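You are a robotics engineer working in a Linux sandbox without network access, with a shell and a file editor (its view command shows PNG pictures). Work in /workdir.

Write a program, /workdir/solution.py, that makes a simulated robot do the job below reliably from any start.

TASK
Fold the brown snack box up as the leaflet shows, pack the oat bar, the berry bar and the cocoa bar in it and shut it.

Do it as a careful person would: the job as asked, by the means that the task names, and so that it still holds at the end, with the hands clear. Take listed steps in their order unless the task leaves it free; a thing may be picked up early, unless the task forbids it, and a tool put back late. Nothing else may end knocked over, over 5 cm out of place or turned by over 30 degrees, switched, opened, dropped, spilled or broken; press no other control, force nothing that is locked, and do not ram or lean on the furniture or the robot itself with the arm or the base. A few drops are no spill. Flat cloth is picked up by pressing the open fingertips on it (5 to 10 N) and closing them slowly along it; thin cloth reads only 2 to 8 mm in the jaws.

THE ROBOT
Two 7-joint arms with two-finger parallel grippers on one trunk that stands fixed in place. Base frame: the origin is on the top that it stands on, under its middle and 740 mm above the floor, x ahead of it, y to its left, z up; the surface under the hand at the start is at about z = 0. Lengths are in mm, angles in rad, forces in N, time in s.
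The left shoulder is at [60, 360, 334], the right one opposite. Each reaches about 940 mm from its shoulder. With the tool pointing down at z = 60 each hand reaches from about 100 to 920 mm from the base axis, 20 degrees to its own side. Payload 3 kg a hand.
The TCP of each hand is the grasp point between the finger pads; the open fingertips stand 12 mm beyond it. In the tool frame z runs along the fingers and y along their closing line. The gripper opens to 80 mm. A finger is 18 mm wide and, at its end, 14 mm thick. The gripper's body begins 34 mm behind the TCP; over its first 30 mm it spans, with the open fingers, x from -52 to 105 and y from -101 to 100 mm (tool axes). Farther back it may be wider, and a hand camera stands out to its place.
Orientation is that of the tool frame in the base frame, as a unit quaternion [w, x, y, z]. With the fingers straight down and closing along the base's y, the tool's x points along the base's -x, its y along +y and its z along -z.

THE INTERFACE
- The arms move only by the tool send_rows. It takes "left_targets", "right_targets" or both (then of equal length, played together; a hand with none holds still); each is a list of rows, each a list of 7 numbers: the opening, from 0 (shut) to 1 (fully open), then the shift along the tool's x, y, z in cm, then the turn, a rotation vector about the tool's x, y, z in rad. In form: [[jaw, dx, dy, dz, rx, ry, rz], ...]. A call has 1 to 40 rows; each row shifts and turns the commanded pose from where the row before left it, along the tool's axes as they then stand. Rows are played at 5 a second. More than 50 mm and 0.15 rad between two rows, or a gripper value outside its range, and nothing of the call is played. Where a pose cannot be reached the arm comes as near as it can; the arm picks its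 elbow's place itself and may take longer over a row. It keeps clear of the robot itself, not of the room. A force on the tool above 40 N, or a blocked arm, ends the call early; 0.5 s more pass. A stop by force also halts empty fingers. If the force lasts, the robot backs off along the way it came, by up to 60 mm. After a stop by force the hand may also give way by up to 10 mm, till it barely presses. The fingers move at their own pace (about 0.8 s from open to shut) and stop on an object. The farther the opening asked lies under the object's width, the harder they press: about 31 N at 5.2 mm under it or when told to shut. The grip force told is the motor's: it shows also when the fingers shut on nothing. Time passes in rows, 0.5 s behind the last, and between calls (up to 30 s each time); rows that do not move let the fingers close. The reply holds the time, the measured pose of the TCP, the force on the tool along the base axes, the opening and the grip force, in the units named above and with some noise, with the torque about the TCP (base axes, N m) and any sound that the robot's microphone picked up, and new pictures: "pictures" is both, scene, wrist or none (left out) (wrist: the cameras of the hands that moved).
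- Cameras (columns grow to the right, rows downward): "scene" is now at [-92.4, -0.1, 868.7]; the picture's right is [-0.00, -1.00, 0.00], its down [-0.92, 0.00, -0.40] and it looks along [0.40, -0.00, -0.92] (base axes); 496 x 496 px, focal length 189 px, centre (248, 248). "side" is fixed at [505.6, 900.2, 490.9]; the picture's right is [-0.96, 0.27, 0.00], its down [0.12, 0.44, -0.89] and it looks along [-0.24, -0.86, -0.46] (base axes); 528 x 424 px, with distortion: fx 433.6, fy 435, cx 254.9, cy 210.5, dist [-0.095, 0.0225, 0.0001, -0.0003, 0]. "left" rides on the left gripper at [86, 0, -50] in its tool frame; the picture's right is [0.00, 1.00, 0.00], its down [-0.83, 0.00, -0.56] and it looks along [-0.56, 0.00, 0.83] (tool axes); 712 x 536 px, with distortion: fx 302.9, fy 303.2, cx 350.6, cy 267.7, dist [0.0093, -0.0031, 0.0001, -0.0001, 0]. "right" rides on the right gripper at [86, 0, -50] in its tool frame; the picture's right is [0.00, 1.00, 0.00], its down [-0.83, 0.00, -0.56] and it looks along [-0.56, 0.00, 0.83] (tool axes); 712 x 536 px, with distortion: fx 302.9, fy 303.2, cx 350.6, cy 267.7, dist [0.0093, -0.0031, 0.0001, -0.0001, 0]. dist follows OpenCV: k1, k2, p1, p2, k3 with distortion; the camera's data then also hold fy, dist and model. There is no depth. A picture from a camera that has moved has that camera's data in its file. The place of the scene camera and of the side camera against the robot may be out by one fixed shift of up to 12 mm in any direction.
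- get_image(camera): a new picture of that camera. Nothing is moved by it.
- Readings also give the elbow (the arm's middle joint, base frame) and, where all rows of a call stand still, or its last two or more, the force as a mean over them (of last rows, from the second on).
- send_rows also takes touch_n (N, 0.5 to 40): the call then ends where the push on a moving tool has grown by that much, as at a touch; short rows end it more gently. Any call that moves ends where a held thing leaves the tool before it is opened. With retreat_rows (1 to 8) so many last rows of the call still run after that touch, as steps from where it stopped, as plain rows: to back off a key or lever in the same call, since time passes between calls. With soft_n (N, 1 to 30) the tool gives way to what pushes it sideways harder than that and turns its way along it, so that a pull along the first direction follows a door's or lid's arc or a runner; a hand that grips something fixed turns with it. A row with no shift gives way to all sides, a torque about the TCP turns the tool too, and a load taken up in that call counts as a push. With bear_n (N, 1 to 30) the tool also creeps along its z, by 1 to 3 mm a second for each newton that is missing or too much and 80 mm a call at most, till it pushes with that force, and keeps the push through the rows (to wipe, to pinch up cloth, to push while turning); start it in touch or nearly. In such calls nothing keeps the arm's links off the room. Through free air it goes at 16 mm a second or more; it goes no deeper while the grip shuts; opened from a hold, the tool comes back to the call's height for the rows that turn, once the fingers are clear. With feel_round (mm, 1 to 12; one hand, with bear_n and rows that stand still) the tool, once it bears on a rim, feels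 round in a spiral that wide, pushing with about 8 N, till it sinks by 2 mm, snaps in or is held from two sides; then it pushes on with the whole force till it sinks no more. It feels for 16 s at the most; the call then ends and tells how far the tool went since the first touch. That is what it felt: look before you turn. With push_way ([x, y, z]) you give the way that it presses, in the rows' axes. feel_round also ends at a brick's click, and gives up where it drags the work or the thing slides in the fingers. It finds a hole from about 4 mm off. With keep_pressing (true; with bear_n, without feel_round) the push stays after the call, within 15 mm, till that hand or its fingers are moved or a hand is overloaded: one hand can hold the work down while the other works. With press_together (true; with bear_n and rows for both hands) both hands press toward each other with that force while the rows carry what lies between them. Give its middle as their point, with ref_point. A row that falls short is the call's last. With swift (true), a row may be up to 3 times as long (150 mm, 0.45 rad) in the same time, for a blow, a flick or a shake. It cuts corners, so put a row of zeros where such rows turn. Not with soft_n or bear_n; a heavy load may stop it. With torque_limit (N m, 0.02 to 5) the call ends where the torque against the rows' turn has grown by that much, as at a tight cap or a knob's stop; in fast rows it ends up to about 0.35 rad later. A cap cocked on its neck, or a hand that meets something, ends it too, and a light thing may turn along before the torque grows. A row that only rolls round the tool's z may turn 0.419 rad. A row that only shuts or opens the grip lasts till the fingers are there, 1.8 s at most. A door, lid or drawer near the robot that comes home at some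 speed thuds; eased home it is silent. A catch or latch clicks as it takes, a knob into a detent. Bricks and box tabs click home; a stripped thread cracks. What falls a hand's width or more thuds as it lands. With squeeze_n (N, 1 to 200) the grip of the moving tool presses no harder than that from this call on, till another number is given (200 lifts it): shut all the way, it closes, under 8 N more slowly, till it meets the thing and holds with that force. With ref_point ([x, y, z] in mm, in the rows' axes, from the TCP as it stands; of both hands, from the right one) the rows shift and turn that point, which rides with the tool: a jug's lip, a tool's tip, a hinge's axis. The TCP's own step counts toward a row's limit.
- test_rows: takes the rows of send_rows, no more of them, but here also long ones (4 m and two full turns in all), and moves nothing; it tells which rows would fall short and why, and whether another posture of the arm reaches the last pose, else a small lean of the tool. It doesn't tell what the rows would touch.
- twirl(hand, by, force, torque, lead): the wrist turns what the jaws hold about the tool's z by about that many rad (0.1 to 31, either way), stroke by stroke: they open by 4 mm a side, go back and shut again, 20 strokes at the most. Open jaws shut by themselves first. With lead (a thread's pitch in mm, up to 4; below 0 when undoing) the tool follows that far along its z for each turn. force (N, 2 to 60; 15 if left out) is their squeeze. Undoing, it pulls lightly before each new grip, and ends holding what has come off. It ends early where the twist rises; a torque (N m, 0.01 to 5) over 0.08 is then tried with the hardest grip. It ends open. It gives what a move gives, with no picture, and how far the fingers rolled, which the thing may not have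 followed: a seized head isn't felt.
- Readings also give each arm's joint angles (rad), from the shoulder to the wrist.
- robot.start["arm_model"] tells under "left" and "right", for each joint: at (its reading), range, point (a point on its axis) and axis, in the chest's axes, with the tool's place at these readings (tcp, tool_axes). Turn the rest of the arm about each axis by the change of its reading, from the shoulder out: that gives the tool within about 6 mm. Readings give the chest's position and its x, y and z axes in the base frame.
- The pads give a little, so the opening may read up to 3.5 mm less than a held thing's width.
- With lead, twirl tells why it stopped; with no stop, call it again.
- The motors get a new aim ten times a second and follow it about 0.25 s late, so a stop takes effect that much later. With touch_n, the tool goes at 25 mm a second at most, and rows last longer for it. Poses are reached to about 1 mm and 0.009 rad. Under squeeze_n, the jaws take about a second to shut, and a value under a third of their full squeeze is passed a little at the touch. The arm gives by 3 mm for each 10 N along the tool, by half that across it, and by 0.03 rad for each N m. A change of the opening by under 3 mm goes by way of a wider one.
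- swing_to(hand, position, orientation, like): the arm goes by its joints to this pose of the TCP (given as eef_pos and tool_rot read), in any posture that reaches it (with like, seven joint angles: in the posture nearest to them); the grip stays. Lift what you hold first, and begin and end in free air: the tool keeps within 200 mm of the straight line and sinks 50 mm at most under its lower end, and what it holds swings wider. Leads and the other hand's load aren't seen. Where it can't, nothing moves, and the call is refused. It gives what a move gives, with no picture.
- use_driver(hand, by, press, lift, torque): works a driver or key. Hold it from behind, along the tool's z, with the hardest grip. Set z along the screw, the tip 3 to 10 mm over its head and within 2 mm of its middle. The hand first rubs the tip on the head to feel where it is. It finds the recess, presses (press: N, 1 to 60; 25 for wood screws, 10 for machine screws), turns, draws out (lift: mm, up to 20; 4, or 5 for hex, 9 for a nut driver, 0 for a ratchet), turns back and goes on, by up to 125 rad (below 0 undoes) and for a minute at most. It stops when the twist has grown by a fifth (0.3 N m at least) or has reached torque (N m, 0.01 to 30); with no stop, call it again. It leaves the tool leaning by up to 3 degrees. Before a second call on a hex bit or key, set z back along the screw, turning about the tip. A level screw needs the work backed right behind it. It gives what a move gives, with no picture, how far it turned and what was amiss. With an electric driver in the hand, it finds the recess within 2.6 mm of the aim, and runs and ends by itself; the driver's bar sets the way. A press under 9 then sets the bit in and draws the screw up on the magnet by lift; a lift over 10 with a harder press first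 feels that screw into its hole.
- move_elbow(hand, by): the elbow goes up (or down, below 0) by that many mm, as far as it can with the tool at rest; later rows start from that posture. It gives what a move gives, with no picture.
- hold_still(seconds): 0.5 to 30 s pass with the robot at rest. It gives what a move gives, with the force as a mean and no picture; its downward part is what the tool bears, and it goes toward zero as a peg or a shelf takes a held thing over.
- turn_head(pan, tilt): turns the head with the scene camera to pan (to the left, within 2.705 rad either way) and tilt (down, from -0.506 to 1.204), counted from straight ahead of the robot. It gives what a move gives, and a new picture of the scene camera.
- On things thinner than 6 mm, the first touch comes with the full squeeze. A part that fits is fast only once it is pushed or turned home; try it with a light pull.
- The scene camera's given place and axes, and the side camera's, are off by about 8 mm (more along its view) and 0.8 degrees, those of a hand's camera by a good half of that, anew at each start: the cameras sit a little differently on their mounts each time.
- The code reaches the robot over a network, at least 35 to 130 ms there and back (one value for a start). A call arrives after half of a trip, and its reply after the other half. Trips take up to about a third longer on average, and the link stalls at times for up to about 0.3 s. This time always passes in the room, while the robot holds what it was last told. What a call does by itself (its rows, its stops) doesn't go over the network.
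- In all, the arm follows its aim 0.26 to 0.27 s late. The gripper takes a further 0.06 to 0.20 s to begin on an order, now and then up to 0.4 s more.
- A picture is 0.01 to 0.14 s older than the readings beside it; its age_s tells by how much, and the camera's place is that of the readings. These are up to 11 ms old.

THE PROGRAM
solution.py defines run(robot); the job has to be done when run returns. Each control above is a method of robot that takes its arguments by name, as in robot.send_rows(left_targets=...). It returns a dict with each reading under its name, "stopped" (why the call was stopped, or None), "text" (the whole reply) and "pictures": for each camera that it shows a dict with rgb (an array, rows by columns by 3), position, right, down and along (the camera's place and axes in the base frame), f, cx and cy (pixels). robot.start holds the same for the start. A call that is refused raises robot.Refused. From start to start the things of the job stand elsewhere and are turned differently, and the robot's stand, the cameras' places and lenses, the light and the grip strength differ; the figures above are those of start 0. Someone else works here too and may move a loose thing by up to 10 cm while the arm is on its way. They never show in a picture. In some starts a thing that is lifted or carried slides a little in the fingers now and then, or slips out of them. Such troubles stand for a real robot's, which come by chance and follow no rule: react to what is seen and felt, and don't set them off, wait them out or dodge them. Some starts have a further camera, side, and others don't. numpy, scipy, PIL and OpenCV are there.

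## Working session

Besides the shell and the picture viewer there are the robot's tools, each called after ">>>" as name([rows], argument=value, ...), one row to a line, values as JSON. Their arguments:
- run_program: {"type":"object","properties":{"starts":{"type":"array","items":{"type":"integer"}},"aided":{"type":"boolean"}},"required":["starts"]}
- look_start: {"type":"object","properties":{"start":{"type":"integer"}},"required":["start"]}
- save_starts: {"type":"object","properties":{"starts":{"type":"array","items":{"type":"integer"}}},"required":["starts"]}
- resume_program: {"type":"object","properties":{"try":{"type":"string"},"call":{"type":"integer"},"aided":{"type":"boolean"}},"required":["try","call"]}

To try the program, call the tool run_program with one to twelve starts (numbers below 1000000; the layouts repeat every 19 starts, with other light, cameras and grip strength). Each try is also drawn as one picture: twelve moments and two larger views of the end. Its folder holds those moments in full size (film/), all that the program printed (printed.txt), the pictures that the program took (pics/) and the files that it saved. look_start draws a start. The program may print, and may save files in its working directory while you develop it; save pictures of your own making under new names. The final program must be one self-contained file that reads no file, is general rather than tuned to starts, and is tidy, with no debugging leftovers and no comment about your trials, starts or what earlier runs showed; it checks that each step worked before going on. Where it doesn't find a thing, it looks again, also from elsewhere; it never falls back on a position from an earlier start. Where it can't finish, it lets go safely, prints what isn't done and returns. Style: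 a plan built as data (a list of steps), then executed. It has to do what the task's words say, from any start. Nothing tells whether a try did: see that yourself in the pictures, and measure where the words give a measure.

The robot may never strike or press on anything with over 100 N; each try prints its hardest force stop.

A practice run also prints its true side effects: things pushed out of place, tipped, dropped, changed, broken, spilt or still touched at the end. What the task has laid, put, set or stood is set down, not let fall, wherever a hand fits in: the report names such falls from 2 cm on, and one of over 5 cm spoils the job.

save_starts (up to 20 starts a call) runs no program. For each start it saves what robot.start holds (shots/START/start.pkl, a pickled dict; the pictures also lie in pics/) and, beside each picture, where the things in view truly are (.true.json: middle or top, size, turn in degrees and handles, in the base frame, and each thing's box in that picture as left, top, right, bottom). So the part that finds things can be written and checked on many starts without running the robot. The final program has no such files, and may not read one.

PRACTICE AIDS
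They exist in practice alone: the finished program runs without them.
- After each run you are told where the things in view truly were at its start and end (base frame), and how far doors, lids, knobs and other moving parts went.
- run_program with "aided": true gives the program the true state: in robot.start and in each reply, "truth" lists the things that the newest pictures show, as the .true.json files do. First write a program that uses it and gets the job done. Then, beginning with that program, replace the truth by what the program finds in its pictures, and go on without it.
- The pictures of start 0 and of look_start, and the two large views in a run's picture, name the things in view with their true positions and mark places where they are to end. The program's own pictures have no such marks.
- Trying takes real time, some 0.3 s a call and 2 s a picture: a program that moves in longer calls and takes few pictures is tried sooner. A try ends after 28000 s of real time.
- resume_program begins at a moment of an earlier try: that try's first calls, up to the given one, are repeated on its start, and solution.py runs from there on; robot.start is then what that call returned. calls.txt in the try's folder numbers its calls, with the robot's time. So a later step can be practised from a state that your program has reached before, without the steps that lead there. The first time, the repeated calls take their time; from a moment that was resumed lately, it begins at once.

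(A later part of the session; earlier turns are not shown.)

```bash
cd /workdir && cat ways.py
```

```text
# ---------------------------------------------------------------- where the fingers go

Edge = namedtuple('Edge', 'azimuth crease length')
EDGES = {'side+': Edge(0, 86.3, 49), 'side-': Edge(180, 86.3, 49), 'front': Edge(90, 91.5, 101),
         'flap': Edge(-90, 312, 41), 'wing+': Edge(0, 82, 41), 'wing-': Edge(180, 82, 41)}
BACK_CREASE = vec(0, -91.5, 1.5)


def sign_of(name):
    return 1 if name.endswith('+') else -1


def tips_at(box, p, R):
    return box.pose(p - R[:, 2] * TIP, R)


def lies_flat(box, u, v, azimuth):
    """Whether there is flat card under both open fingertips."""
    flat = [np.float32(PANELS[name][3]) for name, (R, _) in box.placements().items() if R[2, 2] > 0.995]
    tips = [vec(u, v, 0) + a * heading(azimuth) + b * heading(azimuth + 90) for a in (-15, 15) for b in (-62, 62)]
    return all(any(cv2.pointPolygonTest(outline, tuple(tip[:2]), False) >= 0 for outline in flat) for tip in tips)


def holding(box, spots, azimuths, leans=(0, -15, -30)):
    """Ways to press the card down with the open fingertips."""
    return [Way(hand, 1.0, [tips_at(box, vec(u, v, z), down(az, lean)) for z in (70, CARD)], abs(lean) / 10, (u, v, az, lean))
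            for (u, v), az in product(spots, azimuths) if lies_flat(box, u, v, az) for lean, hand in product(leans, OTHER)]


def holding_lid(box, spots, azimuths):
    """Ways to press the raised lid down on the table, which tips the tray up."""
    def on_lid(u, v, R, angle, above=0):
        T, R = rot(X, -angle), rot(X, -0.6 * angle) @ R
        p = BACK_CREASE + T @ (vec(u, v, CARD) - BACK_CREASE)
        return tips_at(box, p + Z * (above + 54 * abs(R[:, 1] @ T[:, 2])), R)

    raised = box.angles['back']
    return [Way(hand, 1.0, [on_lid(u, v, down(az, lean), *at) for at in ((raised, 25), (raised,), (raised / 2,), (0,))],
                abs(lean) / 10, (u, v, az, lean))
            for (u, v), az, lean, hand in product(spots, azimuths, (0, -15, -30), OTHER)]


class Lifter:
    """The flat side of the shut fingers, facing the free edge of a panel."""

    def __init__(self, box, edge, along, flipped):
        self.box, self.edge, self.along = box, edge, along
        self.R = rot(Z, edge.azimuth) @ rot(Y, -1.5) @ rot(X, 4) @ down(180 * flipped)
        self.face = vec(8.7 if flipped else -8.7, 0, TIP)
        self.inward = -box.R @ heading(edge.azimuth)

    def pose(self, out, z):
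        """The face's lower edge that far out from the crease and that high."""
        azimuth = self.edge.azimuth
        p = heading(azimuth) * (self.edge.crease + out) + heading(azimuth + 90) * self.along + Z * z
        return self.box.pose(p - self.R @ self.face, self.R)

    def place(self, p, R):
        p = self.box.local(p + R @ self.face)
        return p @ heading(self.edge.azimuth) - self.edge.crease, p[2]

    def folding(self, angle):
        """First the face pushes the panel's edge, then the fingertip its outside, at last straight down."""
        length = self.edge.length
        if angle < 80:
            return self.pose(length * cos(angle), length * sin(angle) - 10)
        radius = (length - 8) * (cos(136) / cos(angle) if angle > 136 else 1)
        return self.pose(radius * cos(angle) + 1.5 * sin(angle), 1.5 + radius * sin(angle) - 1.5 * cos(angle))


def lifting(box, name, alongs, end):
    edge, ways = EDGES[name], []
    for along, flipped, hand in product(alongs, (0, 1), OTHER):
        lifter = Lifter(box, edge, along, flipped)
        ways.append(Way(hand, 0.0, [lifter.pose(edge.length + 6, 70), lifter.pose(edge.length + 6, 1), lifter.pose(*end)],
                        abs(along - np.mean(alongs)) / 20 + 3 * flipped, (along, flipped)))
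    return ways


def side_ways(box, name):
    s = sign_of(name)
    spots = [(-s * d, v) for d in (30, 60) for v in (-60, -30, 0, 30, 60)]
    return (lifting(box, name, (-65, -35, 0, 35, 65), (-30, 30)), holding(box, spots, (0, 25, -25, 180, 155, 205)),
            lambda lifter, holder: max(0, abs(lifter[0] * s - holder[1]) - 25) / 3)


def peg(box, name, angle, azimuth, lean, z=16):
    """The shut fingers against the outside of an ear that stands at that angle."""
    su, sv, R = sign_of(name), 1 if name.startswith('front') else -1, down(azimuth, lean)
    along, normal = vec(-su * sin(angle), sv * cos(angle), 0), vec(-su * cos(angle), -sv * sin(angle), 0)
    radius = np.interp(angle, (10, 60), (51 + 3 * sv, 40))
    p = vec(su * 88, sv * 88, z + TIP) + along * radius - normal * (np.abs(normal @ R) @ vec(9.5, 16, 0) + 1.5)
    return box.pose(p, R)


def ear_ways(box, name, start, top):
    corner = vec(*PANELS[name][1])
    sweep = [(start, 70), *product(np.linspace(start, top, 5), [16])]
    pegs = [Way(hand, 0.0, [peg(box, name, a, az, lean, z) for a, z in sweep],
                abs(lean) / 3, (az, lean)) for az, lean, hand in product(range(0, 360, 30), (0, 12, -12), OTHER)]
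    spots = [spot for spot in product((-50, -20, 20, 50), (-210, -170, -115, -50, 0, 50, 115, 145))
             if 130 < norm(spot - corner) < 290]
    return (pegs, holding(box, spots, range(0, 360, 45), (0, -20)),
            lambda _, holder: max(0, norm(holder[:2] - corner) - 190) / 10)


def front_ways(box):
    return lifting(box, 'front', (-12, 0, 12), (-42, 50)), holding(box, [(u, -58) for u in (-20, 0, 20)], (-90,), (0,))


def inner_wall(front, top, inner, along):
    """A point on the inner wall's outside, as distance from the front crease and height."""
    total = front + top + inner
    return (47 * heading(front) + 7.1 * heading(front + top) + along * heading(total) + 1.5 * heading(total - 90)
            + 1.5 * Y)[:2]


def fork(box, u, azimuth, inner, outer, z, tilt=0):
    """Jaws astride the front wall, their pads that far outside its crease; a tilt lowers the outer finger."""
    opening = (outer - inner) / cos(tilt)
    middle = vec(u, 91.5 + (inner + outer) / 2, z - opening * sin(tilt) / 2)
    return (*tips_at(box, middle, rot(X, -tilt) @ down(azimuth)), opening / 80)


# The fork's way from above the leaning wall to the foot of the upright one.
ROLL_WAY = [(-2, 42, 52, 28), (-10, 22, 52, 28), (-28, 4, 53, 28), (-23, 5, 38), (-26, 2, 28), (-30, 2, 18), (-30, 2, 11)]


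def fork_ways(box):
    forks = [Way(hand, 0.5, [fork(box, u, az, *at)[:2] for at in ((70, 110, 110), (70, 110, 64), *ROLL_WAY[::2])],
                 abs(u) / 10, (u, az)) for u, az, hand in product((-48, -25, 0, 25, 48), (0, 180), OTHER)]
    return (forks, holding(box, list(product((-20, 0, 20), (-118, -170))), (90, -90), (0, -20)),
            lambda _, holder: abs(holder[1] + 118) / 8)


def tipping(box, u, azimuth, angle, z=36):
    """A hand on the front wall, with the tray tipped that far about the back crease."""
    R = rot(X, angle)
    return box.pose(BACK_CREASE + R @ (vec(u, 88, z) - BACK_CREASE), R @ down(azimuth))


def tipping_ways(box):
    return [Way(hand, 0.5, [tipping(box, u, az, 0, 85)] + [tipping(box, u, az, a) for a in (0, 30, 60, 90)],
                abs(u) / 10, (u, az)) for u, az, hand in product((-30, 0, 30), (0, 180), OTHER)]


def lid_pressed(box):
    return box.folded({'floor': box.angles['back'], 'lid': 0})


def righting_ways(box):
    """The shut hand comes down on a tray that has stayed tipped."""
    return [Way(hand, 0.0, [box.pose((0, 5, z), down(azimuth)) for z in (215, 75)]) for azimuth, hand in product((90, -90), OTHER)]


def lid_part_ways(box, name):
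    if name == 'flap':
        return (lifting(box, name, (-30, 0, 30), (-15, 25)),
                holding_lid(box, list(product((-15, 0, 15), (-180, -205))), (90, -90)))
    s = sign_of(name)
    return (lifting(box, name, (-270 * s, -240 * s, -210 * s), (-25, 12)),
            holding_lid(box, list(product((-30 * s, -55 * s), (-245, -225))), (0, 25, -25, 180, 155, 205)),
            lambda lifter, holder: max(0, abs(lifter[0] * s - holder[1]) - 20) / 3)


# The lid's way over: angles of the back wall and the lid, the finger's distance from the lid's crease, the hand's tilt.
LID_WAY = [(5, 0, 162, 45), (28, 0, 162, 45), (41, 2, 162, 45), (53, 3, 162, 45), (68, 6, 150, 45), (80, 14, 148, 45), (88, 26, 120, 45),
           (90, 38, 68, 45), (90, 48, 66, 45), (90, 59, 67, 42), (90, 65, 68, 39), (90, 79, 68, 31.5), (90, 90, 68, 29.5)]


def pusher(box, u, azimuth, lean, total, behind=0, above=0):
    """The open jaws at the lid's outside: the front finger pushes it, the rear one ends behind the back wall."""
    back, _, reach, tilt = (np.interp(total, [b + a for b, a, _, _ in LID_WAY], column) for column in zip(*LID_WAY))
    R, across = rot(X, tilt) @ rot(Y, lean) @ down(azimuth), rot(X, tilt) @ Y
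    normal, along = rot(X, -total) @ -Z, rot(X, -total) @ -Y
    p = BACK_CREASE + vec(u, -behind, above) + rot(X, -back) @ (-47 * Y) + normal * (1.5 + 8.7 * abs(normal @ R[:, 0]))
    if total < 60:
        p += 174.5 * along + rot(X, tilt - 15) @ (-11 * Z) - 14.3 * across
    else:
        p += reach * along + normal * 14.3 * max(0, -normal @ across)
    jaw = np.interp(total, (12, 28), (0, 1))
    return (*tips_at(box, p - 40 * jaw * across, R), jaw)


def tucker(box, u, v, z, lean=25):
    """The shut fingers before the box; v and z are those of the lower edge that faces it."""
    R = down(90, lean)
    return tips_at(box, vec(u, v, z) + 8.7 * R[:, 0], R)


def on_flap(box, u, total, flap, off=0, reach=22):
    a = 180 - total
    p = vec(-91.5, 48.5, 0) + 173 * heading(a) + reach * heading(a - flap) + (1.5 + off) * heading(a - flap + 90)
    return tucker(box, u, p[0], p[1])


def lid_path(box):
    """Total angles and offsets for the pusher; a lid that stands up by itself is met from behind."""
    start = box.angles['back'] + box.angles['lid']
    if start > 70:
        return [(138, 190, 75), (138, 190), (138, 90), (138,)]
    return [(start, 25, 75), (start, 25), (start,)] + [(b + a,) for b, a, _, _ in LID_WAY if start + 5 < b + a <= 138]


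def shutting_ways(box):
    pushers = [Way('right', 1.0, [pusher(box, *how, *at)[:2] for at in lid_path(box) + [(180,)]], abs(how[0]) / 4 + how[2] / 2, how)
               for how in product((-20, 0, 20), (0, 180), (0, 10, 20))]
    tuckers = [Way('left', 0.0, [tucker(box, u, v, z, 30) for v, z in ((140, 125), (125, 45), (93.5, 40))]
                   + [tucker(box, u, 78, 55)], abs(u) / 10, u) for u in (-20, 0, 20)]
    return pushers, tuckers


def stops(box, goal, count):
    """The box on its way to the goal, never nearer to the leaflet than need be."""
    way = [box.moved(box.xy + (goal.xy - box.xy) * k / count, box.yaw + (goal.yaw - box.yaw) * k / count)
           for k in range(count + 1)]
    for stop in way[1:-1]:
        stop.xy[0] -= max(0, stop.outline()[:, 0].max() - max(410, box.outline()[:, 0].max(), goal.outline()[:, 0].max()))
    return way


def trailed(box, spot, stiffness, by):
    """Where the blank gets to when one spot of it is drawn along: it trails behind like a cart."""
    arm, yaw = spot + 65 * Y, box.yaw
    for _ in range(6):
        yaw += math.degrees(np.cross(rot(Z, yaw) @ arm, by / 6)[2] / (arm @ arm + stiffness))
    return box.moved(box.at(*spot) + by - rot(Z, yaw) @ spot, yaw)


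def sliding_ways(box, goal):
    """One corner of the shut fingers pressed on a flat panel; strokes that end nearer the goal cost less."""
    def miss(end):
        return (norm(end.xy - goal.xy) / 4 + 2 * max(0, abs(end.yaw - goal.yaw) - 17)
                + max(0, end.outline()[:, 0].max() - 410))

    ways = []
    for name, (R, _) in box.placements().items():
        outline = np.array(PANELS[name][3])
        middle, half = (outline.min(0) + outline.max(0)) / 2, np.ptp(outline, axis=0) / 2
        spread = [(-50, 0, 50) if size > 80 else (0,) for size in half]
        for offset, longest in product(product(*spread), (170, 70)) if R[2, 2] > 0.995 and half.min() > 15 else ():
            spot = vec(*middle + offset, 0)
            by = box.moved(goal.xy, np.clip(box.yaw, goal.yaw - 12, goal.yaw + 12)).at(*spot) - box.at(*spot)
            by *= min(1, longest / max(norm(by), 1))
            end = trailed(box, spot, 150 ** 2 + 11 * half @ half, by)
            if miss(end) < miss(box) - 1.5:
                tip, cost = box.at(*spot) + CARD * Z, miss(end)
                ways += [Way(hand, 0.0, [(p + 65 * Z, R), (p, R), (p + 1.08 * by, R), (p + by + 70 * Z, R)], cost, end)
                         for azimuth, hand in product(range(0, 360, 45), OTHER)
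                         for R in [down(azimuth, -10, 8)] for p in [tip - R @ vec(-8.7, 14.3, TIP)]]
    return ways


def hooking_ways(box, by):
    """The open fingers behind the shut box's far wall, to draw it toward the robot."""
    return [Way(hand, 1.0, [tips_at(box, vec(u, 0, z), down(*attitude)) for u, z in ((104, 100), (104, 39), (100 - by, 39))])
            for attitude, hand in product(((180, 10), (0, -10)), OTHER)]


def on_wall(box, u, v, azimuth, z):
    return box.pose((u, v, z), down(azimuth))


def carrying_ways(box, goal):
    walls, way = [sign_of(name) for name in ('side+', 'side-') if box.angles[name] > 65], stops(box, goal, 4)
    return [Way(hand, 0.5, [on_wall(stop, s * 89, v, az, z) for stop, z in ((box, 85), *product(way, [low]), (goal, 85))],
                abs(v) / 20 + (low - 36) / 4 + max(0, *(-np.sign(BASE[hand][1]) * stop.at(s * 89, v, 0)[1] - 100 for stop in way)) / 4,
                (s * 89, v, az, low))
            for s, v, az, low, hand in product(walls, (-50, 0, 50), (90, -90), (36, 45), OTHER)]


def on_leaflet(xy, yaw, side, back=0, before=0, lift=0):
    """The jaws astride the middle of the leaflet's top edge, or that far back from it and before the sheet."""
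    up = vec(0.477, 0, 0.879) / math.hypot(0.477, 0.879)
    R = rot(Z, yaw) @ np.c_[side * Y, np.cross(-up, side * Y), -up]
    return np.r_[xy, lift] + rot(Z, yaw) @ (vec(49, 0, 264) + up * (back - 18) + np.cross(up, Y) * before), R


def leaflet_ways(place, goal):
    return [Way(hand, 0.8, [on_leaflet(*at, side, back, 12) for at, back in ((place, 70), (place, 0), (goal, 0), (goal, 70))],
                4 * (side * BASE[hand][1] < 0), side) for side, hand in product((1, -1), OTHER)]


# Where a bar lies: the middle of its underside and the direction of its length.
Place = namedtuple('Place', 'x y z yaw')


def block(place, size):
    return rot(Z, place.yaw), vec(*place[:3]) + Z * size[2] / 2, size / 2


def footprint(place, length=BAR[0], width=BAR[1]):
    grid = np.array(list(product(np.linspace(-0.5, 0.5, 13), np.linspace(-0.5, 0.5, 7), (0,))))
    return vec(*place[:3]) + grid * (length, width, 0) @ rot(Z, place.yaw).T


def reaches_into(place, area, margin=8):
    corners = footprint(place, *(BAR[:2] + 2 * margin))[[0, 6, 90, 84], :2]
    return cv2.intersectConvexConvex(area, np.float32(corners))[0] > 0


def on_bar(place, lean=0, above=0):
    return vec(*place[:3]) + Z * (7 + TIP + above + 6 * abs(sin(lean))), down(place.yaw, lean)


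def bar_ways(places, leans, hands, lift):
    """The jaws across a bar that lies, or is to lie, at one of the places; these come with their costs."""
    return [Way(hand, 0.65, [on_bar(turned, lean, above) for above in (max(lift, 70), 0, lift)], cost + abs(lean) / 4, (turned, lean))
            for (place, cost), turn, lean, hand in product(places, (0, 180), leans, hands)
            for turned in [place._replace(yaw=place.yaw + turn)]]


def dragging_ways(place, by):
    """The shut fingertips pressed on the middle of a bar's top."""
    top = vec(*place[:3]) + Z * BAR[2]
    return [Way(hand, 0.0, [(p - R @ vec(8.7 * np.sign(lean), 0, TIP), R) for p in (top + 65 * Z, top, top + by)],
                abs(lean) / 4 + 3 * bool(turn % 180 - 90))
            for turn, lean, hand in product(range(0, 360, 45), (0, 20, -20, 35, -35), OTHER) for R in [down(place.yaw + turn, lean)]]


def viewing_ways(target, distance, hands):
    """Ways to have a hand's camera look at the target from that far, best from straight above."""
    return [Way(hand, 1.0, [(target - R @ (distance * vec(-sin(24), 0, cos(24)) + vec(86, 0, -50)), R)], (lean + 24) / 2, az)
            for hand, az, lean in product(hands, range(0, 360, 30), (-24, -5, 15)) for R in [down(az, lean)]]
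```

```bash
cd /workdir && diff old/c7/job.py job.py; diff old/c7/ways.py ways.py
```

```text
123c123
<         self.room.box = self.search('box', lambda views: self.eyes.find_box(views, self.box))
---
>         self.find_blank()
125a126,129
>     def find_blank(self):
>         seen = self.search('box', lambda views: self.eyes.find_box(views, self.box))
>         self.room.box = self.box.moved(seen.xy, seen.yaw)
> 
132c136
<         self.room.box = self.search('box', lambda views: self.eyes.find_box(views, self.box))
---
>         self.find_blank()
152c156,157
<     def move_leaflet(self, goal):
---
>     def move_leaflet(self, home=None):
>         """Sets the leaflet down at its home, or else straight out of the way."""
155a161
>             goal = home or (vec(LEAFLET_ASIDE, xy[1]), 0)
163c169
<             if seen is None or norm(seen[0] - xy) < 20:
---
>             if seen is None or norm((seen[0] - xy) * (1, 1 if home else 0.2)) < 20:
174,176d179
<     def set_leaflet_aside(self):
<         self.move_leaflet((vec(LEAFLET_ASIDE, self.leaflet_home[0][1]), 0))
< 
394,395c397
<         for _ in range(3):
<             self.arms.shift(hand, -Z * (force - self.arms.force(hand)[2]) / 4)
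---
>         self.press(hand, force)
397a400,405
>     def press(self, hand, force):
>         for _ in range(3):
>             missing = force - self.arms.force(hand)[2]
>             if abs(missing) > 2:
>                 self.arms.shift(hand, -Z * missing / 4)
> 
434a443
>         self.press(OTHER[hand], 14)
475,477c484,486
<         def behind(front, top, inner, off=0):
<             out, z = inner_wall(front, top, inner, 36)
<             return out + 14.3 + off, out + 54.3 + off, z
---
>         def lean(outward, upward):
>             missing = (arms.force(hand) @ self.box.R + (0, outward, upward)) * (0, 1, 1)
>             arms.shift(hand, self.box.R @ missing * 0.35, still=3, may_stop=True)
480,481c489,491
<         if front + top + inner > 240:
<             go((-30, 15, 75), (-30, 15, 12), step=20)
---
>         if front > 70:
>             go((-30, 28, 80), (-30, 28, 52), (-26, 12, 38), step=20)
>             go(*ROLL_WAY[3:])
483,491c493,504
<             go(behind(front, top, inner, 12), step=40)
<             go(behind(front, top, inner), behind((front + 83) / 2, top + 3, inner + 1),
<                behind(83, min(top + 12, 66), min(inner + 4, 12)), behind(84, 72, 13), behind(85, 80, 15))
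<             go((-25, 33, 52), step=40, still=1)
<             go((-24, 33, 39), *[(-23, outer, 38) for outer in (26, 19, 12, 5)], still=1)
<             go((-26, 2, 28), (-30, 2, 18), (-30, 2, 11))
<         for inside in (-23, -16, -9):
<             go((inside, 2, 11), still=2, may_stop=True)
<         go((-3, -3, 11), step=40, still=4, squeeze_n=24, may_stop=True)
---
>             out, z = np.maximum(inner_wall(front, top, inner, 36), (-6, 64))
>             go((out + 28, out + 72, z), step=40)
>             go((2, 46, z), *ROLL_WAY)
>         for inside, z in ((-23, 11), (-16, 12), (-9, 13.5)):
>             go((inside, 2, z), still=2, may_stop=True)
>             self.press(OTHER[hand], 18)
>         go((-3, -3, 14), step=40, still=4, may_stop=True)
>         for _ in range(6):
>             if arms.width(hand) > 10.5:
>                 self.press(OTHER[hand], 22)
>                 lean(10, 2)
>         lean(1, 0)
656c669
<     Step('set the leaflet aside', Job.set_leaflet_aside),
---
>     Step('set the leaflet aside', Job.move_leaflet),
120,122c120,128
< def fork(box, u, azimuth, inner, outer, z):
<     """Jaws astride the front wall, their pads that far outside its crease."""
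<     return (*tips_at(box, vec(u, 91.5 + (inner + outer) / 2, z), down(azimuth)), (outer - inner) / 80)
---
> def fork(box, u, azimuth, inner, outer, z, tilt=0):
>     """Jaws astride the front wall, their pads that far outside its crease; a tilt lowers the outer finger."""
>     opening = (outer - inner) / cos(tilt)
>     middle = vec(u, 91.5 + (inner + outer) / 2, z - opening * sin(tilt) / 2)
>     return (*tips_at(box, middle, rot(X, -tilt) @ down(azimuth)), opening / 80)
> 
> 
> # The fork's way from above the leaning wall to the foot of the upright one.
> ROLL_WAY = [(-2, 42, 52, 28), (-10, 22, 52, 28), (-28, 4, 53, 28), (-23, 5, 38), (-26, 2, 28), (-30, 2, 18), (-30, 2, 11)]
126c132
<     forks = [Way(hand, 0.5, [fork(box, u, az, out, out + 40, z)[:2] for out, z in ((70, 110), (70, 72), (-25, 50), (-30, 20))],
---
>     forks = [Way(hand, 0.5, [fork(box, u, az, *at)[:2] for at in ((70, 110, 110), (70, 110, 64), *ROLL_WAY[::2])],
```

```bash
cd /workdir && cat arms.py; cat dbg.py; cat mk.sh lv.sh tr.py
```

```text
# ---------------------------------------------------------------- moving

TIP = 12.2          # the fingertips stand this far beyond the TCP
LEAST_ROOM = 6
LEAST_CHANGE = 0.04  # of the opening; the fingers take a detour for less


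def parked(hand, position, azimuth):
    p, R = vec(*position)[None], down(azimuth)[None]
    return solve(hand, p, R, usual_posture(hand, p, R, 0), pull=8)[0][0]


PARKED = {'left': parked('left', (280, 530, 380), 160), 'right': parked('right', (330, -378, 370), 180)}


class Arms:
    """Moves the two arms and keeps track of what they were last told."""

    def __init__(self, robot, room):
        self.robot, self.room, self.reply = robot, room, robot.start
        self.jaw = {hand: round(min(1.0, self.width(hand) / 80), 1) for hand in OTHER}
        self.aim = {hand: self.pose(hand) for hand in OTHER}
        self.begun = {hand: self.joints(hand) for hand in OTHER}
        self.engaged, self.clicks = set(), 0
        self.random = np.random.default_rng(0)

    def pose(self, hand):
        w, x, y, z = self.reply[hand + '_tool_rot']
        return vec(*self.reply[hand + '_eef_pos']), Rotation.from_quat([x, y, z, w]).as_matrix()

    def joints(self, hand):
        return vec(*self.reply[hand + '_joint angles'])

    def force(self, hand):
        return vec(*self.reply[hand + '_contact_force'])

    def width(self, hand):
        return self.reply[hand + '_width']

    def body(self, hand):
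        return spheres(hand, self.joints(hand)[None], self.jaw[hand])[0]

    def rows(self, hand, poses, step):
        """Rows from the last aim through the poses; a pose's third item is a new opening."""
        last, rows = self.aim[hand], []
        for pose in poses:
            part = between(last, pose, step)
            change = pose[2] - self.jaw[hand] if len(pose) > 2 else 0
            notches = max(1, int(abs(change) / LEAST_CHANGE))
            jaws = np.round(self.jaw[hand] + change * np.ceil(np.arange(1, len(part) + 1) * notches / len(part)) / notches, 3)
            for jaw, (p, R) in zip(jaws, part):
                rows.append([float(x) for x in (jaw, *((p - last[0]) @ last[1] / 10), *rotvec(last[1].T @ R))])
                last = (p, R)
            self.jaw[hand] = float(jaws[-1])
        return rows

    def move(self, hand, *poses, step=40, still=0, push=None, may_stop=False, **options):
        """Takes the tool through the poses; tells whether it got to the end."""
        rows = self.rows(hand, poses, step)
        rows += [[self.jaw[hand], 0, 0, 0, 0, 0, 0]] * still
        if push is not None:
            options['push_way'] = [float(x) for x in push @ self.aim[hand][1]]
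        stopped = None
        while rows and not stopped:
            self.reply = self.robot.send_rows(**{hand + '_targets': rows[:40]}, pictures='none', **options)
            stopped = self.reply['stopped'] or ('out of reach' in self.reply['text'] and 'out of reach')
            self.clicks += sum(line.count('click') for line in self.reply['text'].split('\n') if 'heard' in line)
            rows = rows[40:]
        wanted = poses[-1][:2] if poses else self.aim[hand]
        (p, R), force = self.pose(hand), self.force(hand)
        loaded = norm(force) > 2
        if loaded:
            p = p - R @ (vec(0.15, 0.15, 0.3) * (force @ R))
        if stopped:
            self.aim[hand] = (p, R if norm(rotvec(R.T @ wanted[1])) > 0.02 else wanted[1])
        elif 'bear_n' in options or (norm(force) < 12 and np.abs(p - wanted[0]).max() > 1.6):
            self.aim[hand] = (p, wanted[1])
        else:
            self.aim[hand] = wanted
        if stopped and not may_stop:
            if stopped == 'out of reach':
                self.room.failed.append((hand, self.begun[hand]))
            raise Trouble(f'the {hand} hand was stopped: {stopped}')
        return not stopped

    def shift(self, hand, by, **options):
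        p, R = self.aim[hand]
        return self.move(hand, (p + by, R), **options)

    def grip(self, hand, jaw, **options):
        if jaw != self.jaw[hand] or options:
            self.jaw[hand] = jaw
            self.move(hand, still=1, **options)

    def wait(self, seconds):
        self.reply = self.robot.hold_still(seconds=seconds)

    def release(self, hand):
        if hand in self.engaged:
            self.engaged.discard(hand)
            self.shift(hand, 14 * Z, may_stop=True)

    def rise(self, hand, height=85):
        self.release(hand)
        for _ in range(3):
            if self.aim[hand][0][2] > height - 2 or self.shift(hand, Z * (height - self.aim[hand][0][2]), may_stop=True):
                return

    def routes(self, hand, goal, search, vias=(), margin=26, ceiling=2000):
        """Lists of postures that lead to the goal by free straight joint moves, simple ones first."""
        start, other = self.joints(hand), self.body(OTHER[hand])

        def gaps(Q):
            S, found = self.room.gaps(hand, Q, self.jaw[hand])
            return np.array([found.pop('joints') + 20, arms_apart(S, other), ceiling - S[:, -2, 2], *found.values()])

        at_ends = gaps(np.array([start, goal])).min(1, keepdims=True)
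        need = np.minimum(np.minimum(at_ends - 3, 0.65 * at_ends), margin)

        def free(a, b):
            Q = np.linspace(a, b, int(np.abs(b - a).max() / 0.04) + 2)
            return (gaps(Q[len(Q) // 8::len(Q) // 4 + 1]) >= need).all() and (gaps(Q) >= need).all()

        def escapes(q):
            (p, R), side = tool_pose(hand, q), np.sign(BASE[hand][1])
            steps = np.array([(0, 0, 60), (0, 0, 130), (0, 0, 220), (60, 0, 130), (0, 100 * side, 60),
                              (60, 120 * side, 150), (80, 0, 260), (0, -50 * side, 100)])
            Q, reached = solve(hand, p + steps, np.tile(R, (len(steps), 1, 1)), np.tile(q, (len(steps), 1)))
            Q = [*Q[reached]] + [q + vec(0, -a, 0, -b, 0, a + b, 0) for a, b in ((0.3, 0), (0.35, 0.25), (0.6, 0.4))]
            return [[q]] + [[q, higher] for higher in Q if free(q, higher)]

        def shortened(path):
            k = next(k for k in range(len(path) - 1, 0, -1) if k == 1 or free(path[0], path[k]))
            return [path[k]] + (shortened(path[k:]) if k < len(path) - 1 else [])

        if free(start, goal):
            yield [goal]
        for via in vias:
            path = [start, *via, goal]
            if all(free(a, b) for a, b in zip(path, path[1:])):
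                yield shortened(path)
        trees = escapes(start), escapes(goal)
        joined = [a + b[::-1] for a in trees[0] for b in trees[1]][1:]
        for path in sorted(joined, key=lambda path: norm(np.diff(path, axis=0)).sum() + 0.3 * len(path)):
            if all(free(a, b) for a, b in zip(path, path[1:])):
                yield path[1:]
        for k in range(2000 if search else 0):
            mine, yours = trees[k % 2], trees[1 - k % 2]
            path = mine[self.random.integers(len(mine))]
            path = path + [path[-1] + self.random.normal(0, 0.25, 7)]
            if free(*path[-2:]):
                mine.append(path)
                mate = min(yours, key=lambda p: norm(p[-1] - path[-1]))
                if free(path[-1], mate[-1]):
                    a, b = (mate, path) if k % 2 else (path, mate)
                    yield shortened(a + b[::-1])

    def leg(self, hand, goal):
        """One straight joint move; a short one goes by rows where the robot will not swing."""
        start, (p, R) = self.joints(hand), tool_pose(hand, goal)
        x, y, z, w = Rotation.from_matrix(R).as_quat().tolist()
        try:
            self.reply = self.robot.swing_to(hand=hand, position=p.tolist(), orientation=[w, x, y, z], like=goal.tolist())
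        except self.robot.Refused:
            return np.abs(goal - start).max() < 0.7 and self.move(
                hand, *[tool_pose(hand, q) for q in np.linspace(start, goal, 7)[1:]], may_stop=True)
        self.aim[hand] = self.pose(hand)
        if self.reply['stopped']:
            raise Trouble(f'the {hand} arm was stopped: {self.reply["stopped"]}')
        return True

    def try_swing(self, hand, goal, search=False):
        if np.abs(self.joints(hand) - goal).max() < 0.02:
            return True
        routes = self.routes(hand, goal, search)
        for _ in range(5):
            route, before = next(routes, None), self.joints(hand)
            if route is None:
                break
            if all(self.leg(hand, q) for q in route):
                return True
            if np.abs(self.joints(hand) - before).max() > 0.05:
                routes = self.routes(hand, goal, search)
        if search:
            self.room.failed.append((hand, goal))
        return False

    def swing(self, hand, goal):
        other = OTHER[hand]
        if self.try_swing(hand, goal):
            return
        if other not in self.engaged:
            self.rise(other)
            self.try_swing(other, PARKED[other])
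        if not self.try_swing(hand, goal, search=True):
            raise Trouble(f'no free way for the {hand} arm')

    def glide(self, hand, goal):
        """Like a swing, but low and in short legs, through the lane between the robot and the leaflet."""
        Q = np.linspace(self.joints(hand), goal, 8)
        F = frames(hand, Q)[:, 8]
        line, vias = np.linspace(F[0, :3, 3], F[-1, :3, 3], 8), []
        for up, x in product((0, 50, 100), (300, 275, 250, 340)):
            lane = np.maximum(x, 60 + np.sqrt(np.maximum(0, (x + 25) ** 2 - (line[:, 1] - BASE[hand][1]) ** 2)))
            via, reached = solve(hand, np.c_[lane, line[:, 1], line[:, 2] + up], F[:, :3, :3], Q)
            vias += [via[reached], via[1:-1][reached[1:-1]]]
        route = next((route for above in (70, 160, 900)
                      for route in self.routes(hand, goal, above > 100, vias, 12, line[:, 2].max() + above)), None)
        if route is None:
            raise Trouble(f'no free way for the {hand} arm')
        for a, b in zip([Q[0]] + route, route):
            for q in np.linspace(a, b, int(np.abs(b - a).max() / 0.5) + 2)[1:]:
                p, R = tool_pose(hand, q)
                p[2] = max(p[2], line[:, 2].min())
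                if not self.leg(hand, solve(hand, p[None], R[None], q[None])[0][0]):
                    raise Trouble(f'no free way for the {hand} arm')

    def park(self, hand):
        self.rise(hand)
        self.swing(hand, PARKED[hand])

    def begin(self, track):
        """Brings a hand to the start of its track, with the other arm out of the way."""
        hand, other = track.way.hand, OTHER[track.way.hand]
        self.rise(hand)
        if other not in self.engaged and arms_apart(track.spheres, self.body(other)).min() < 40:
            self.park(other)
        self.grip(hand, track.way.jaw)
        self.swing(hand, track.Q[0])
        self.begun[hand] = track.Q[0]
        return hand

    def options(self, ways, ignore=()):
        """The tracks for these ways that leave room for the other arm, best first."""
        found = []
        for track in self.room.tracks([w for w in ways if w.hand not in self.engaged], ignore):
            other = OTHER[track.way.hand]
            body = self.body(other) if other in self.engaged else spheres(other, PARKED[other][None], 1)[0]
            found.append(track._replace(room=min(track.room, arms_apart(track.spheres, body).min())))
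        return sorted((t for t in found if t.room >= LEAST_ROOM), key=lambda t: -merit(t.room, t.cost))

    def choose(self, ways, ignore=()):
        return next(iter(self.options(ways, ignore)), None)

import time,pickle,os,functools
np.set_printoptions(suppress=True,precision=1,linewidth=200)
NAMES={'left side':'side+','right side':'side-','left front ear':'front ear+','right front ear':'front ear-','left back ear':'back ear+','right back ear':'back ear-','front wall':'front','wall top':'top','inner wall':'inner','back wall':'back','lid':'lid','lid flap':'flap','left lid wing':'wing+','right lid wing':'wing-'}
LOG=open('log.txt','w'); REC=open('looks00.pkl','wb'); T0=time.time(); STATE={'n':0,'clock':0,'step':'','truth':None}
def log(*a): print(f"{STATE['n']:4d} {STATE['clock']:6.1f}",*a,file=LOG,flush=True)
def short(b): return f"({b.xy[0]:.1f},{b.xy[1]:.1f},{b.yaw:.1f}) "+' '.join(f"{n.replace('front ear','fe').replace('back ear','be')}={a:.0f}" for n,a in b.angles.items() if abs(a)>1.5)
class Truth:
    def __init__(s): s.box=Box(); s.easel=None; s.bars={}; s.things={}; s.seen=set()
    def note(s,truth):
        piv=[]; box=s.box=s.box.folded({}); tilt=0; s.seen=set()
        for t in truth or []:
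            n=t['name'].replace('brown snack box','').strip(); s.seen.add(NAMES.get(n,n))
            if n=='leaflet': s.easel=(np.array(t['centre'][:2]),t['yaw']+90)
            if n=='': box.yaw=(t['yaw']+360)%360-180; tilt=t['tilt']; box.angles['floor']=tilt; box.xy=np.array(t['centre'][:2])+91.5*(1-cos(tilt))*box.R[:2,1]; piv.append((vec(0,0,0),t['centre']))
            if n in NAMES: box.angles[NAMES[n]]=t['now']
            if n.endswith(' bar'): s.bars[n[:-4]]=(Place(*t['centre'][:2],max(0,t['foot_top_z'][0]),t['yaw']),t['tilt'])
            if n=='battery pack' and t['centre'][0]<600: s.things[n]=(rot(Z,t['yaw']),vec(*t['centre']),vec(*t['size'])/2); s.bars['battery']=(Place(*t['centre'][:2],0,t['yaw']+90),0)
        if piv and tilt<1:
            T=Box(angles=box.angles).placements()
            for t in truth:
                n=NAMES.get(t['name'].replace('brown snack box','').strip())
                if n in ('side+','side-','front','back','lid','flap','top','inner') and (n in ('side+','side-','front','back') or abs(t['pivot'][2])<3):
                    R,o=T[n]; piv.append((o+R@vec(*PANELS[n][1],1.5),t['pivot']))
            if len(piv)>3:
                a=np.array([p[0][:2] for p in piv]); b=np.array([p[1][:2] for p in piv]); za=(a-a.mean(0))@[1,1j]; zb=(b-b.mean(0))@[1,1j]
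                yaw=np.degrees(np.angle((zb*za.conj()).sum()))
                if abs(yaw-box.yaw)<0.7: box.yaw=yaw; box.xy=b.mean(0)-rot(Z,yaw)[:2,:2]@a.mean(0)
TRUTH=Truth()
def plain(x):
    if isinstance(x,Box): return {'xy':x.xy,'yaw':x.yaw,'angles':dict(x.angles)}
    if isinstance(x,Place): return tuple(x)
    return x
class Loud:
    def __init__(s,r): s.r=r; s.start=r.start; s.Refused=r.Refused; s.job=None; s.shots=0; TRUTH.note(r.start.get('truth'))
    def __getattr__(s,n):
        def f(**k):
            STATE['n']+=1
            try: r=getattr(s.r,n)(**k)
            except s.r.Refused as e: STATE['n']-=1; log('  REFUSED',n,str(e)[:200]); raise
            STATE['clock']=r.get('clock',STATE['clock'])
            if n=='get_image':
                TRUTH.note(r.get('truth')); p=dict(r['pictures'][k['camera']]); p['rgb']=cv2.imencode('.png',p['rgb'])[1]; s.shots+=1
                r['pictures'][k['camera']]['id']=s.shots
                pickle.dump(('shot',s.shots,k['camera'],p,{a:b for a,b in {**s.job.arms.reply,**r}.items() if a not in('pictures','text','arm_model')}),REC); REC.flush()
                return r
            h=k.get('hand') or ('left' if 'left_targets' in k else 'right' if 'right_targets' in k else None)
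            extra=[l[:220] for l in r['text'].split('\n') if l.strip() and not l.startswith(('left_','right_','left joints','right joints','clock','chest','head','stops so far','hardest')) and 'changed by as much' not in l]
            if h:
                b=s.job.box; log('    ',n[:5],h[0],b.local(vec(*r[h+'_eef_pos'])),'F',vec(*r[h+'_contact_force'])@b.R,'w',r[h+'_width'],*[f'{a}={v}' for a,v in k.items() if a in('bear_n','touch_n','squeeze_n')],*([f"| hold {vec(*r[OTHER[h]+'_contact_force'])@b.R} dq {np.abs(np.array(r[OTHER[h]+'_joint angles'])-s.job.arms.joints(OTHER[h])).max():.3f}"] if OTHER[h] in s.job.arms.engaged else []),*extra)
                q={x:vec(*r[x+'_joint angles'])[None] for x in OTHER}; P,g=s.job.room.gaps(h,q[h],r[h+'_width']/80,False); g['apart']=arms_apart(P,spheres(OTHER[h],q[OTHER[h]],r[OTHER[h]+'_width']/80)[0])
                g={a:round(v[0]) for a,v in g.items() if v[0]<6 and a in('joints','mast','itself','wall','easel','apart') and not(a=='easel' and 'leaf' in STATE['step'])}
                if g or 'leant' in r['text']: log('     TIGHT',g,q[h][0].round(2).tolist())
            if n=='swing_to' and np.abs(np.array(r[h+'_joint angles'])-k['like']).max()>0.15: log('     swing off',(np.array(r[h+'_joint angles'])-k['like']).round(2).tolist())
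            return r
        return f
def why(room,t):
    g=room.gaps(t.way.hand,t.Q,t.way.jaw,False)[1]; g['box']=g['box'][:2]
    if isinstance(t.way.detail,Box): return t.way.hand[0]+f' at {room.box.local(t.way.poses[1][0])} to '+short(t.way.detail)
    return t.way.hand[0]+str(np.round(np.hstack([np.ravel(d) for d in (t.way.detail if isinstance(t.way.detail,tuple) else [t.way.detail or 0])])).astype(int).tolist()).replace(' ','')+''.join(f' {k[:2]}{v.min():.0f}' for k,v in g.items() if v.min()<22)
class TrueEyes:
    def __init__(s,arms): s.arms=arms
    def take(s,*cams):
        out=[]
        for c in cams:
            r=s.arms.robot.get_image(camera=c); out.append({'id':r['pictures'][c].get('id'),'camera':c,'seen':set(TRUTH.seen)})
        return out
    def has(s,views,n): return any(n in v['seen'] for v in views)
    def find_leaflet(s,views): return TRUTH.easel if s.has(views,'leaflet') else None
    def fit_box(s,views,box,panels=(),expected=None): return TRUTH.box.folded({}) if views else None
    find_box=fit_box
    def calibrate(s,views,box): return box
    def find_bar(s,views,name): return TRUTH.bars[name][0] if s.has(views,name+' bar') or name=='battery' else None
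    def find_wall(s,views): return TRUTH.things['battery pack'][1][1]-962
    def on_table(s,P): return np.abs(P[...,1]-s.table_end-610)<600
    def bare(s,views,P): return (block_gap(P[...,None,:],0,TRUTH.things.values())>5)&s.on_table(P)
    mounts=slack=table=table_end=None
    find_thing=find_bar
    def find_table(s,views): return s.find_wall(views)+32
def recorded(E):
    for name in ('find_leaflet','fit_box','find_box','calibrate','find_thing','find_table'):
        def wrapped(s,views,*a,_f=getattr(E,name),_n=name,**kw):
            t=time.time(); s.debug=None; out=_f(s,views,*a,**kw); _n={'find_thing':'find_bar','find_table':'find_wall'}.get(_n,_n); ids=[v['id'] if isinstance(v,dict) else v.picture.get('id') for v in views]
            pickle.dump(('call',_n,ids,[plain(x) for x in a],plain(out),{'box':plain(TRUTH.box),'easel':TRUTH.easel,'bars':{n:(tuple(p),t) for n,(p,t) in TRUTH.bars.items()}},STATE['step'],STATE['n']),REC); REC.flush()
            T=TRUTH.box; e=''
            if isinstance(out,Box): e=f"err {T.local(np.r_[out.xy,0])[:2]} {out.yaw-T.yaw:.1f} "+' '.join(f'{n}{out.angles[n]-T.angles[n]:+.0f}' for n in PANELS if abs(out.angles[n]-T.angles[n])>5)
            elif _n=='find_bar' and out and a[0] in TRUTH.bars: p=TRUTH.bars[a[0]][0]; e=f"err {(vec(*out[:3])-p[:3])@rot(Z,p.yaw)} {wrap(out.yaw-p.yaw,180):.1f}"
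            elif _n=='find_leaflet' and out and TRUTH.easel: e=f"err {out[0]-TRUTH.easel[0]} {out[1]-TRUTH.easel[1]:.1f}"
            elif out is None: e='true '+short(T) if 'box' in _n else ''
            log('  ',_n,ids,a[0] if _n=='find_bar' else '',short(out) if isinstance(out,Box) else np.array(out) if isinstance(out,Place) else out,e,np.round(s.debug[:2]) if 'box' in _n and s.debug else '',f'{time.time()-t:.1f}s')
            if _n=='calibrate': pickle.dump(s.mounts,open('mounts.pkl','wb')); log('     ',s.mounts)
            return out
        setattr(E,name,wrapped)
    return E
def watch():
    begin,carry_out=Arms.begin,Job.carry_out
    def b(s,t): log('   begin',round(t.room),why(s.room,t)); return begin(s,t)
    Arms.begin=b
    init=Trouble.__init__
    def ti(s,m): log('!! TROUBLE',m); print(f"   ! {STATE['n']} {STATE['step']}: {m[:110]}"); init(s,m)
    Trouble.__init__=ti
    def c(s,step):
        global REC; k=(PLAN+TIDYING).index(step); REC=open(f'looks{k:02d}.pkl','ab'); STATE['step']=f"{k} {step.action.__name__}{''.join(' '+str(a) for a in step.arguments[:1])}"
        pickle.dump({'box':plain(s.box),'true':plain(TRUTH.box),'easel':s.room.easel,'home':s.leaflet_home,'wall':s.room.wall,'things':TRUTH.things,'bars':{n:tuple(p) for n,p in s.places.items()},'offsets':(s.eyes.mounts,s.eyes.slack,s.eyes.table,s.eyes.table_end),'clicks':s.arms.clicks,'n':STATE['n'],'clock':STATE['clock']},open(f'state{k}.pkl','wb'))
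        log('== STEP',STATE['step'],f'real {time.time()-T0:.0f} cpu {time.process_time():.0f}'); return carry_out(s,step)
    Job.carry_out=c
def dev_run(robot,eyes=None,first=0,last=99,state=None):
    global Eyes
    Eyes=recorded(eyes or TrueEyes); watch(); loud=Loud(robot); job=loud.job=Job(loud)
    if state:
        s=pickle.load(open(state,'rb')); job.room.box=Box(**s['box']); TRUTH.box=Box(**s['true']); job.room.easel=s['easel']; job.leaflet_home=s['home']; STATE['n']=s['n']; job.room.wall=s['wall']; TRUTH.things=s['things']
        for n,p in s['bars'].items(): job.note(n,Place(*p))
        e=job.eyes; e.mounts,e.slack,e.table,e.table_end=s['offsets']; e.offsets=dict(e.mounts); job.arms.clicks=s['clicks']
    for k,step in enumerate(PLAN+TIDYING):
        if first<=k<=last:
            reason=job.carry_out(step)
            if reason: print('FAILED',k,step.words,reason); break
    log('== END'); print('end',STATE['n'],round(STATE['clock']),'s; real',round(time.time()-T0),'cpu',round(time.process_time()),short(job.box))
    return job
def trace(*words):
    mv=Arms.move
    def move(s,hand,*p,**k):
        r=mv(s,hand,*p,**k)
        if any(w in STATE['step'] for w in words) and p and hand not in s.engaged and (s.engaged or 'shut' in STATE['step']): s.robot.get_image(camera=hand); log('        ',short(TRUTH.box))
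        return r
    Arms.move=move
cat core.py arms.py ways.py $EYES job.py dbg.py > solution.py; cat >> solution.py
# lv.sh RUN FROM TO : compact log between call numbers
awk -v a=$2 -v b=$3 '$1>=a && $1<=b' runs/$1/log.txt | grep -v "swing off" | sed -E 's/side\+=[0-9]+ side-=[0-9]+ //; s/stopped in row/STOP/; s/\(the readings.*//; s/the force on the tool//; s/send_ //; s/ +/ /g; s/front ear/fe/g; s/back ear/be/g' | cut -c1-${4:-200}
from ev import *
shots,calls=load(sys.argv[1]); a,b=int(sys.argv[2]),int(sys.argv[3])
for c in calls:
    if a<=c['n']<=b: print(c['n'],c['fn'],c['ids'],short(Box(**c['truth']['box'])).split(') ')[0]+')',{k:round(v) for k,v in c['truth']['box']['angles'].items() if k in('floor','back','lid','flap')},{k:np.round([*p,t]).astype(int).tolist() for k,(p,t) in c['truth']['bars'].items() if k!='battery'})
```

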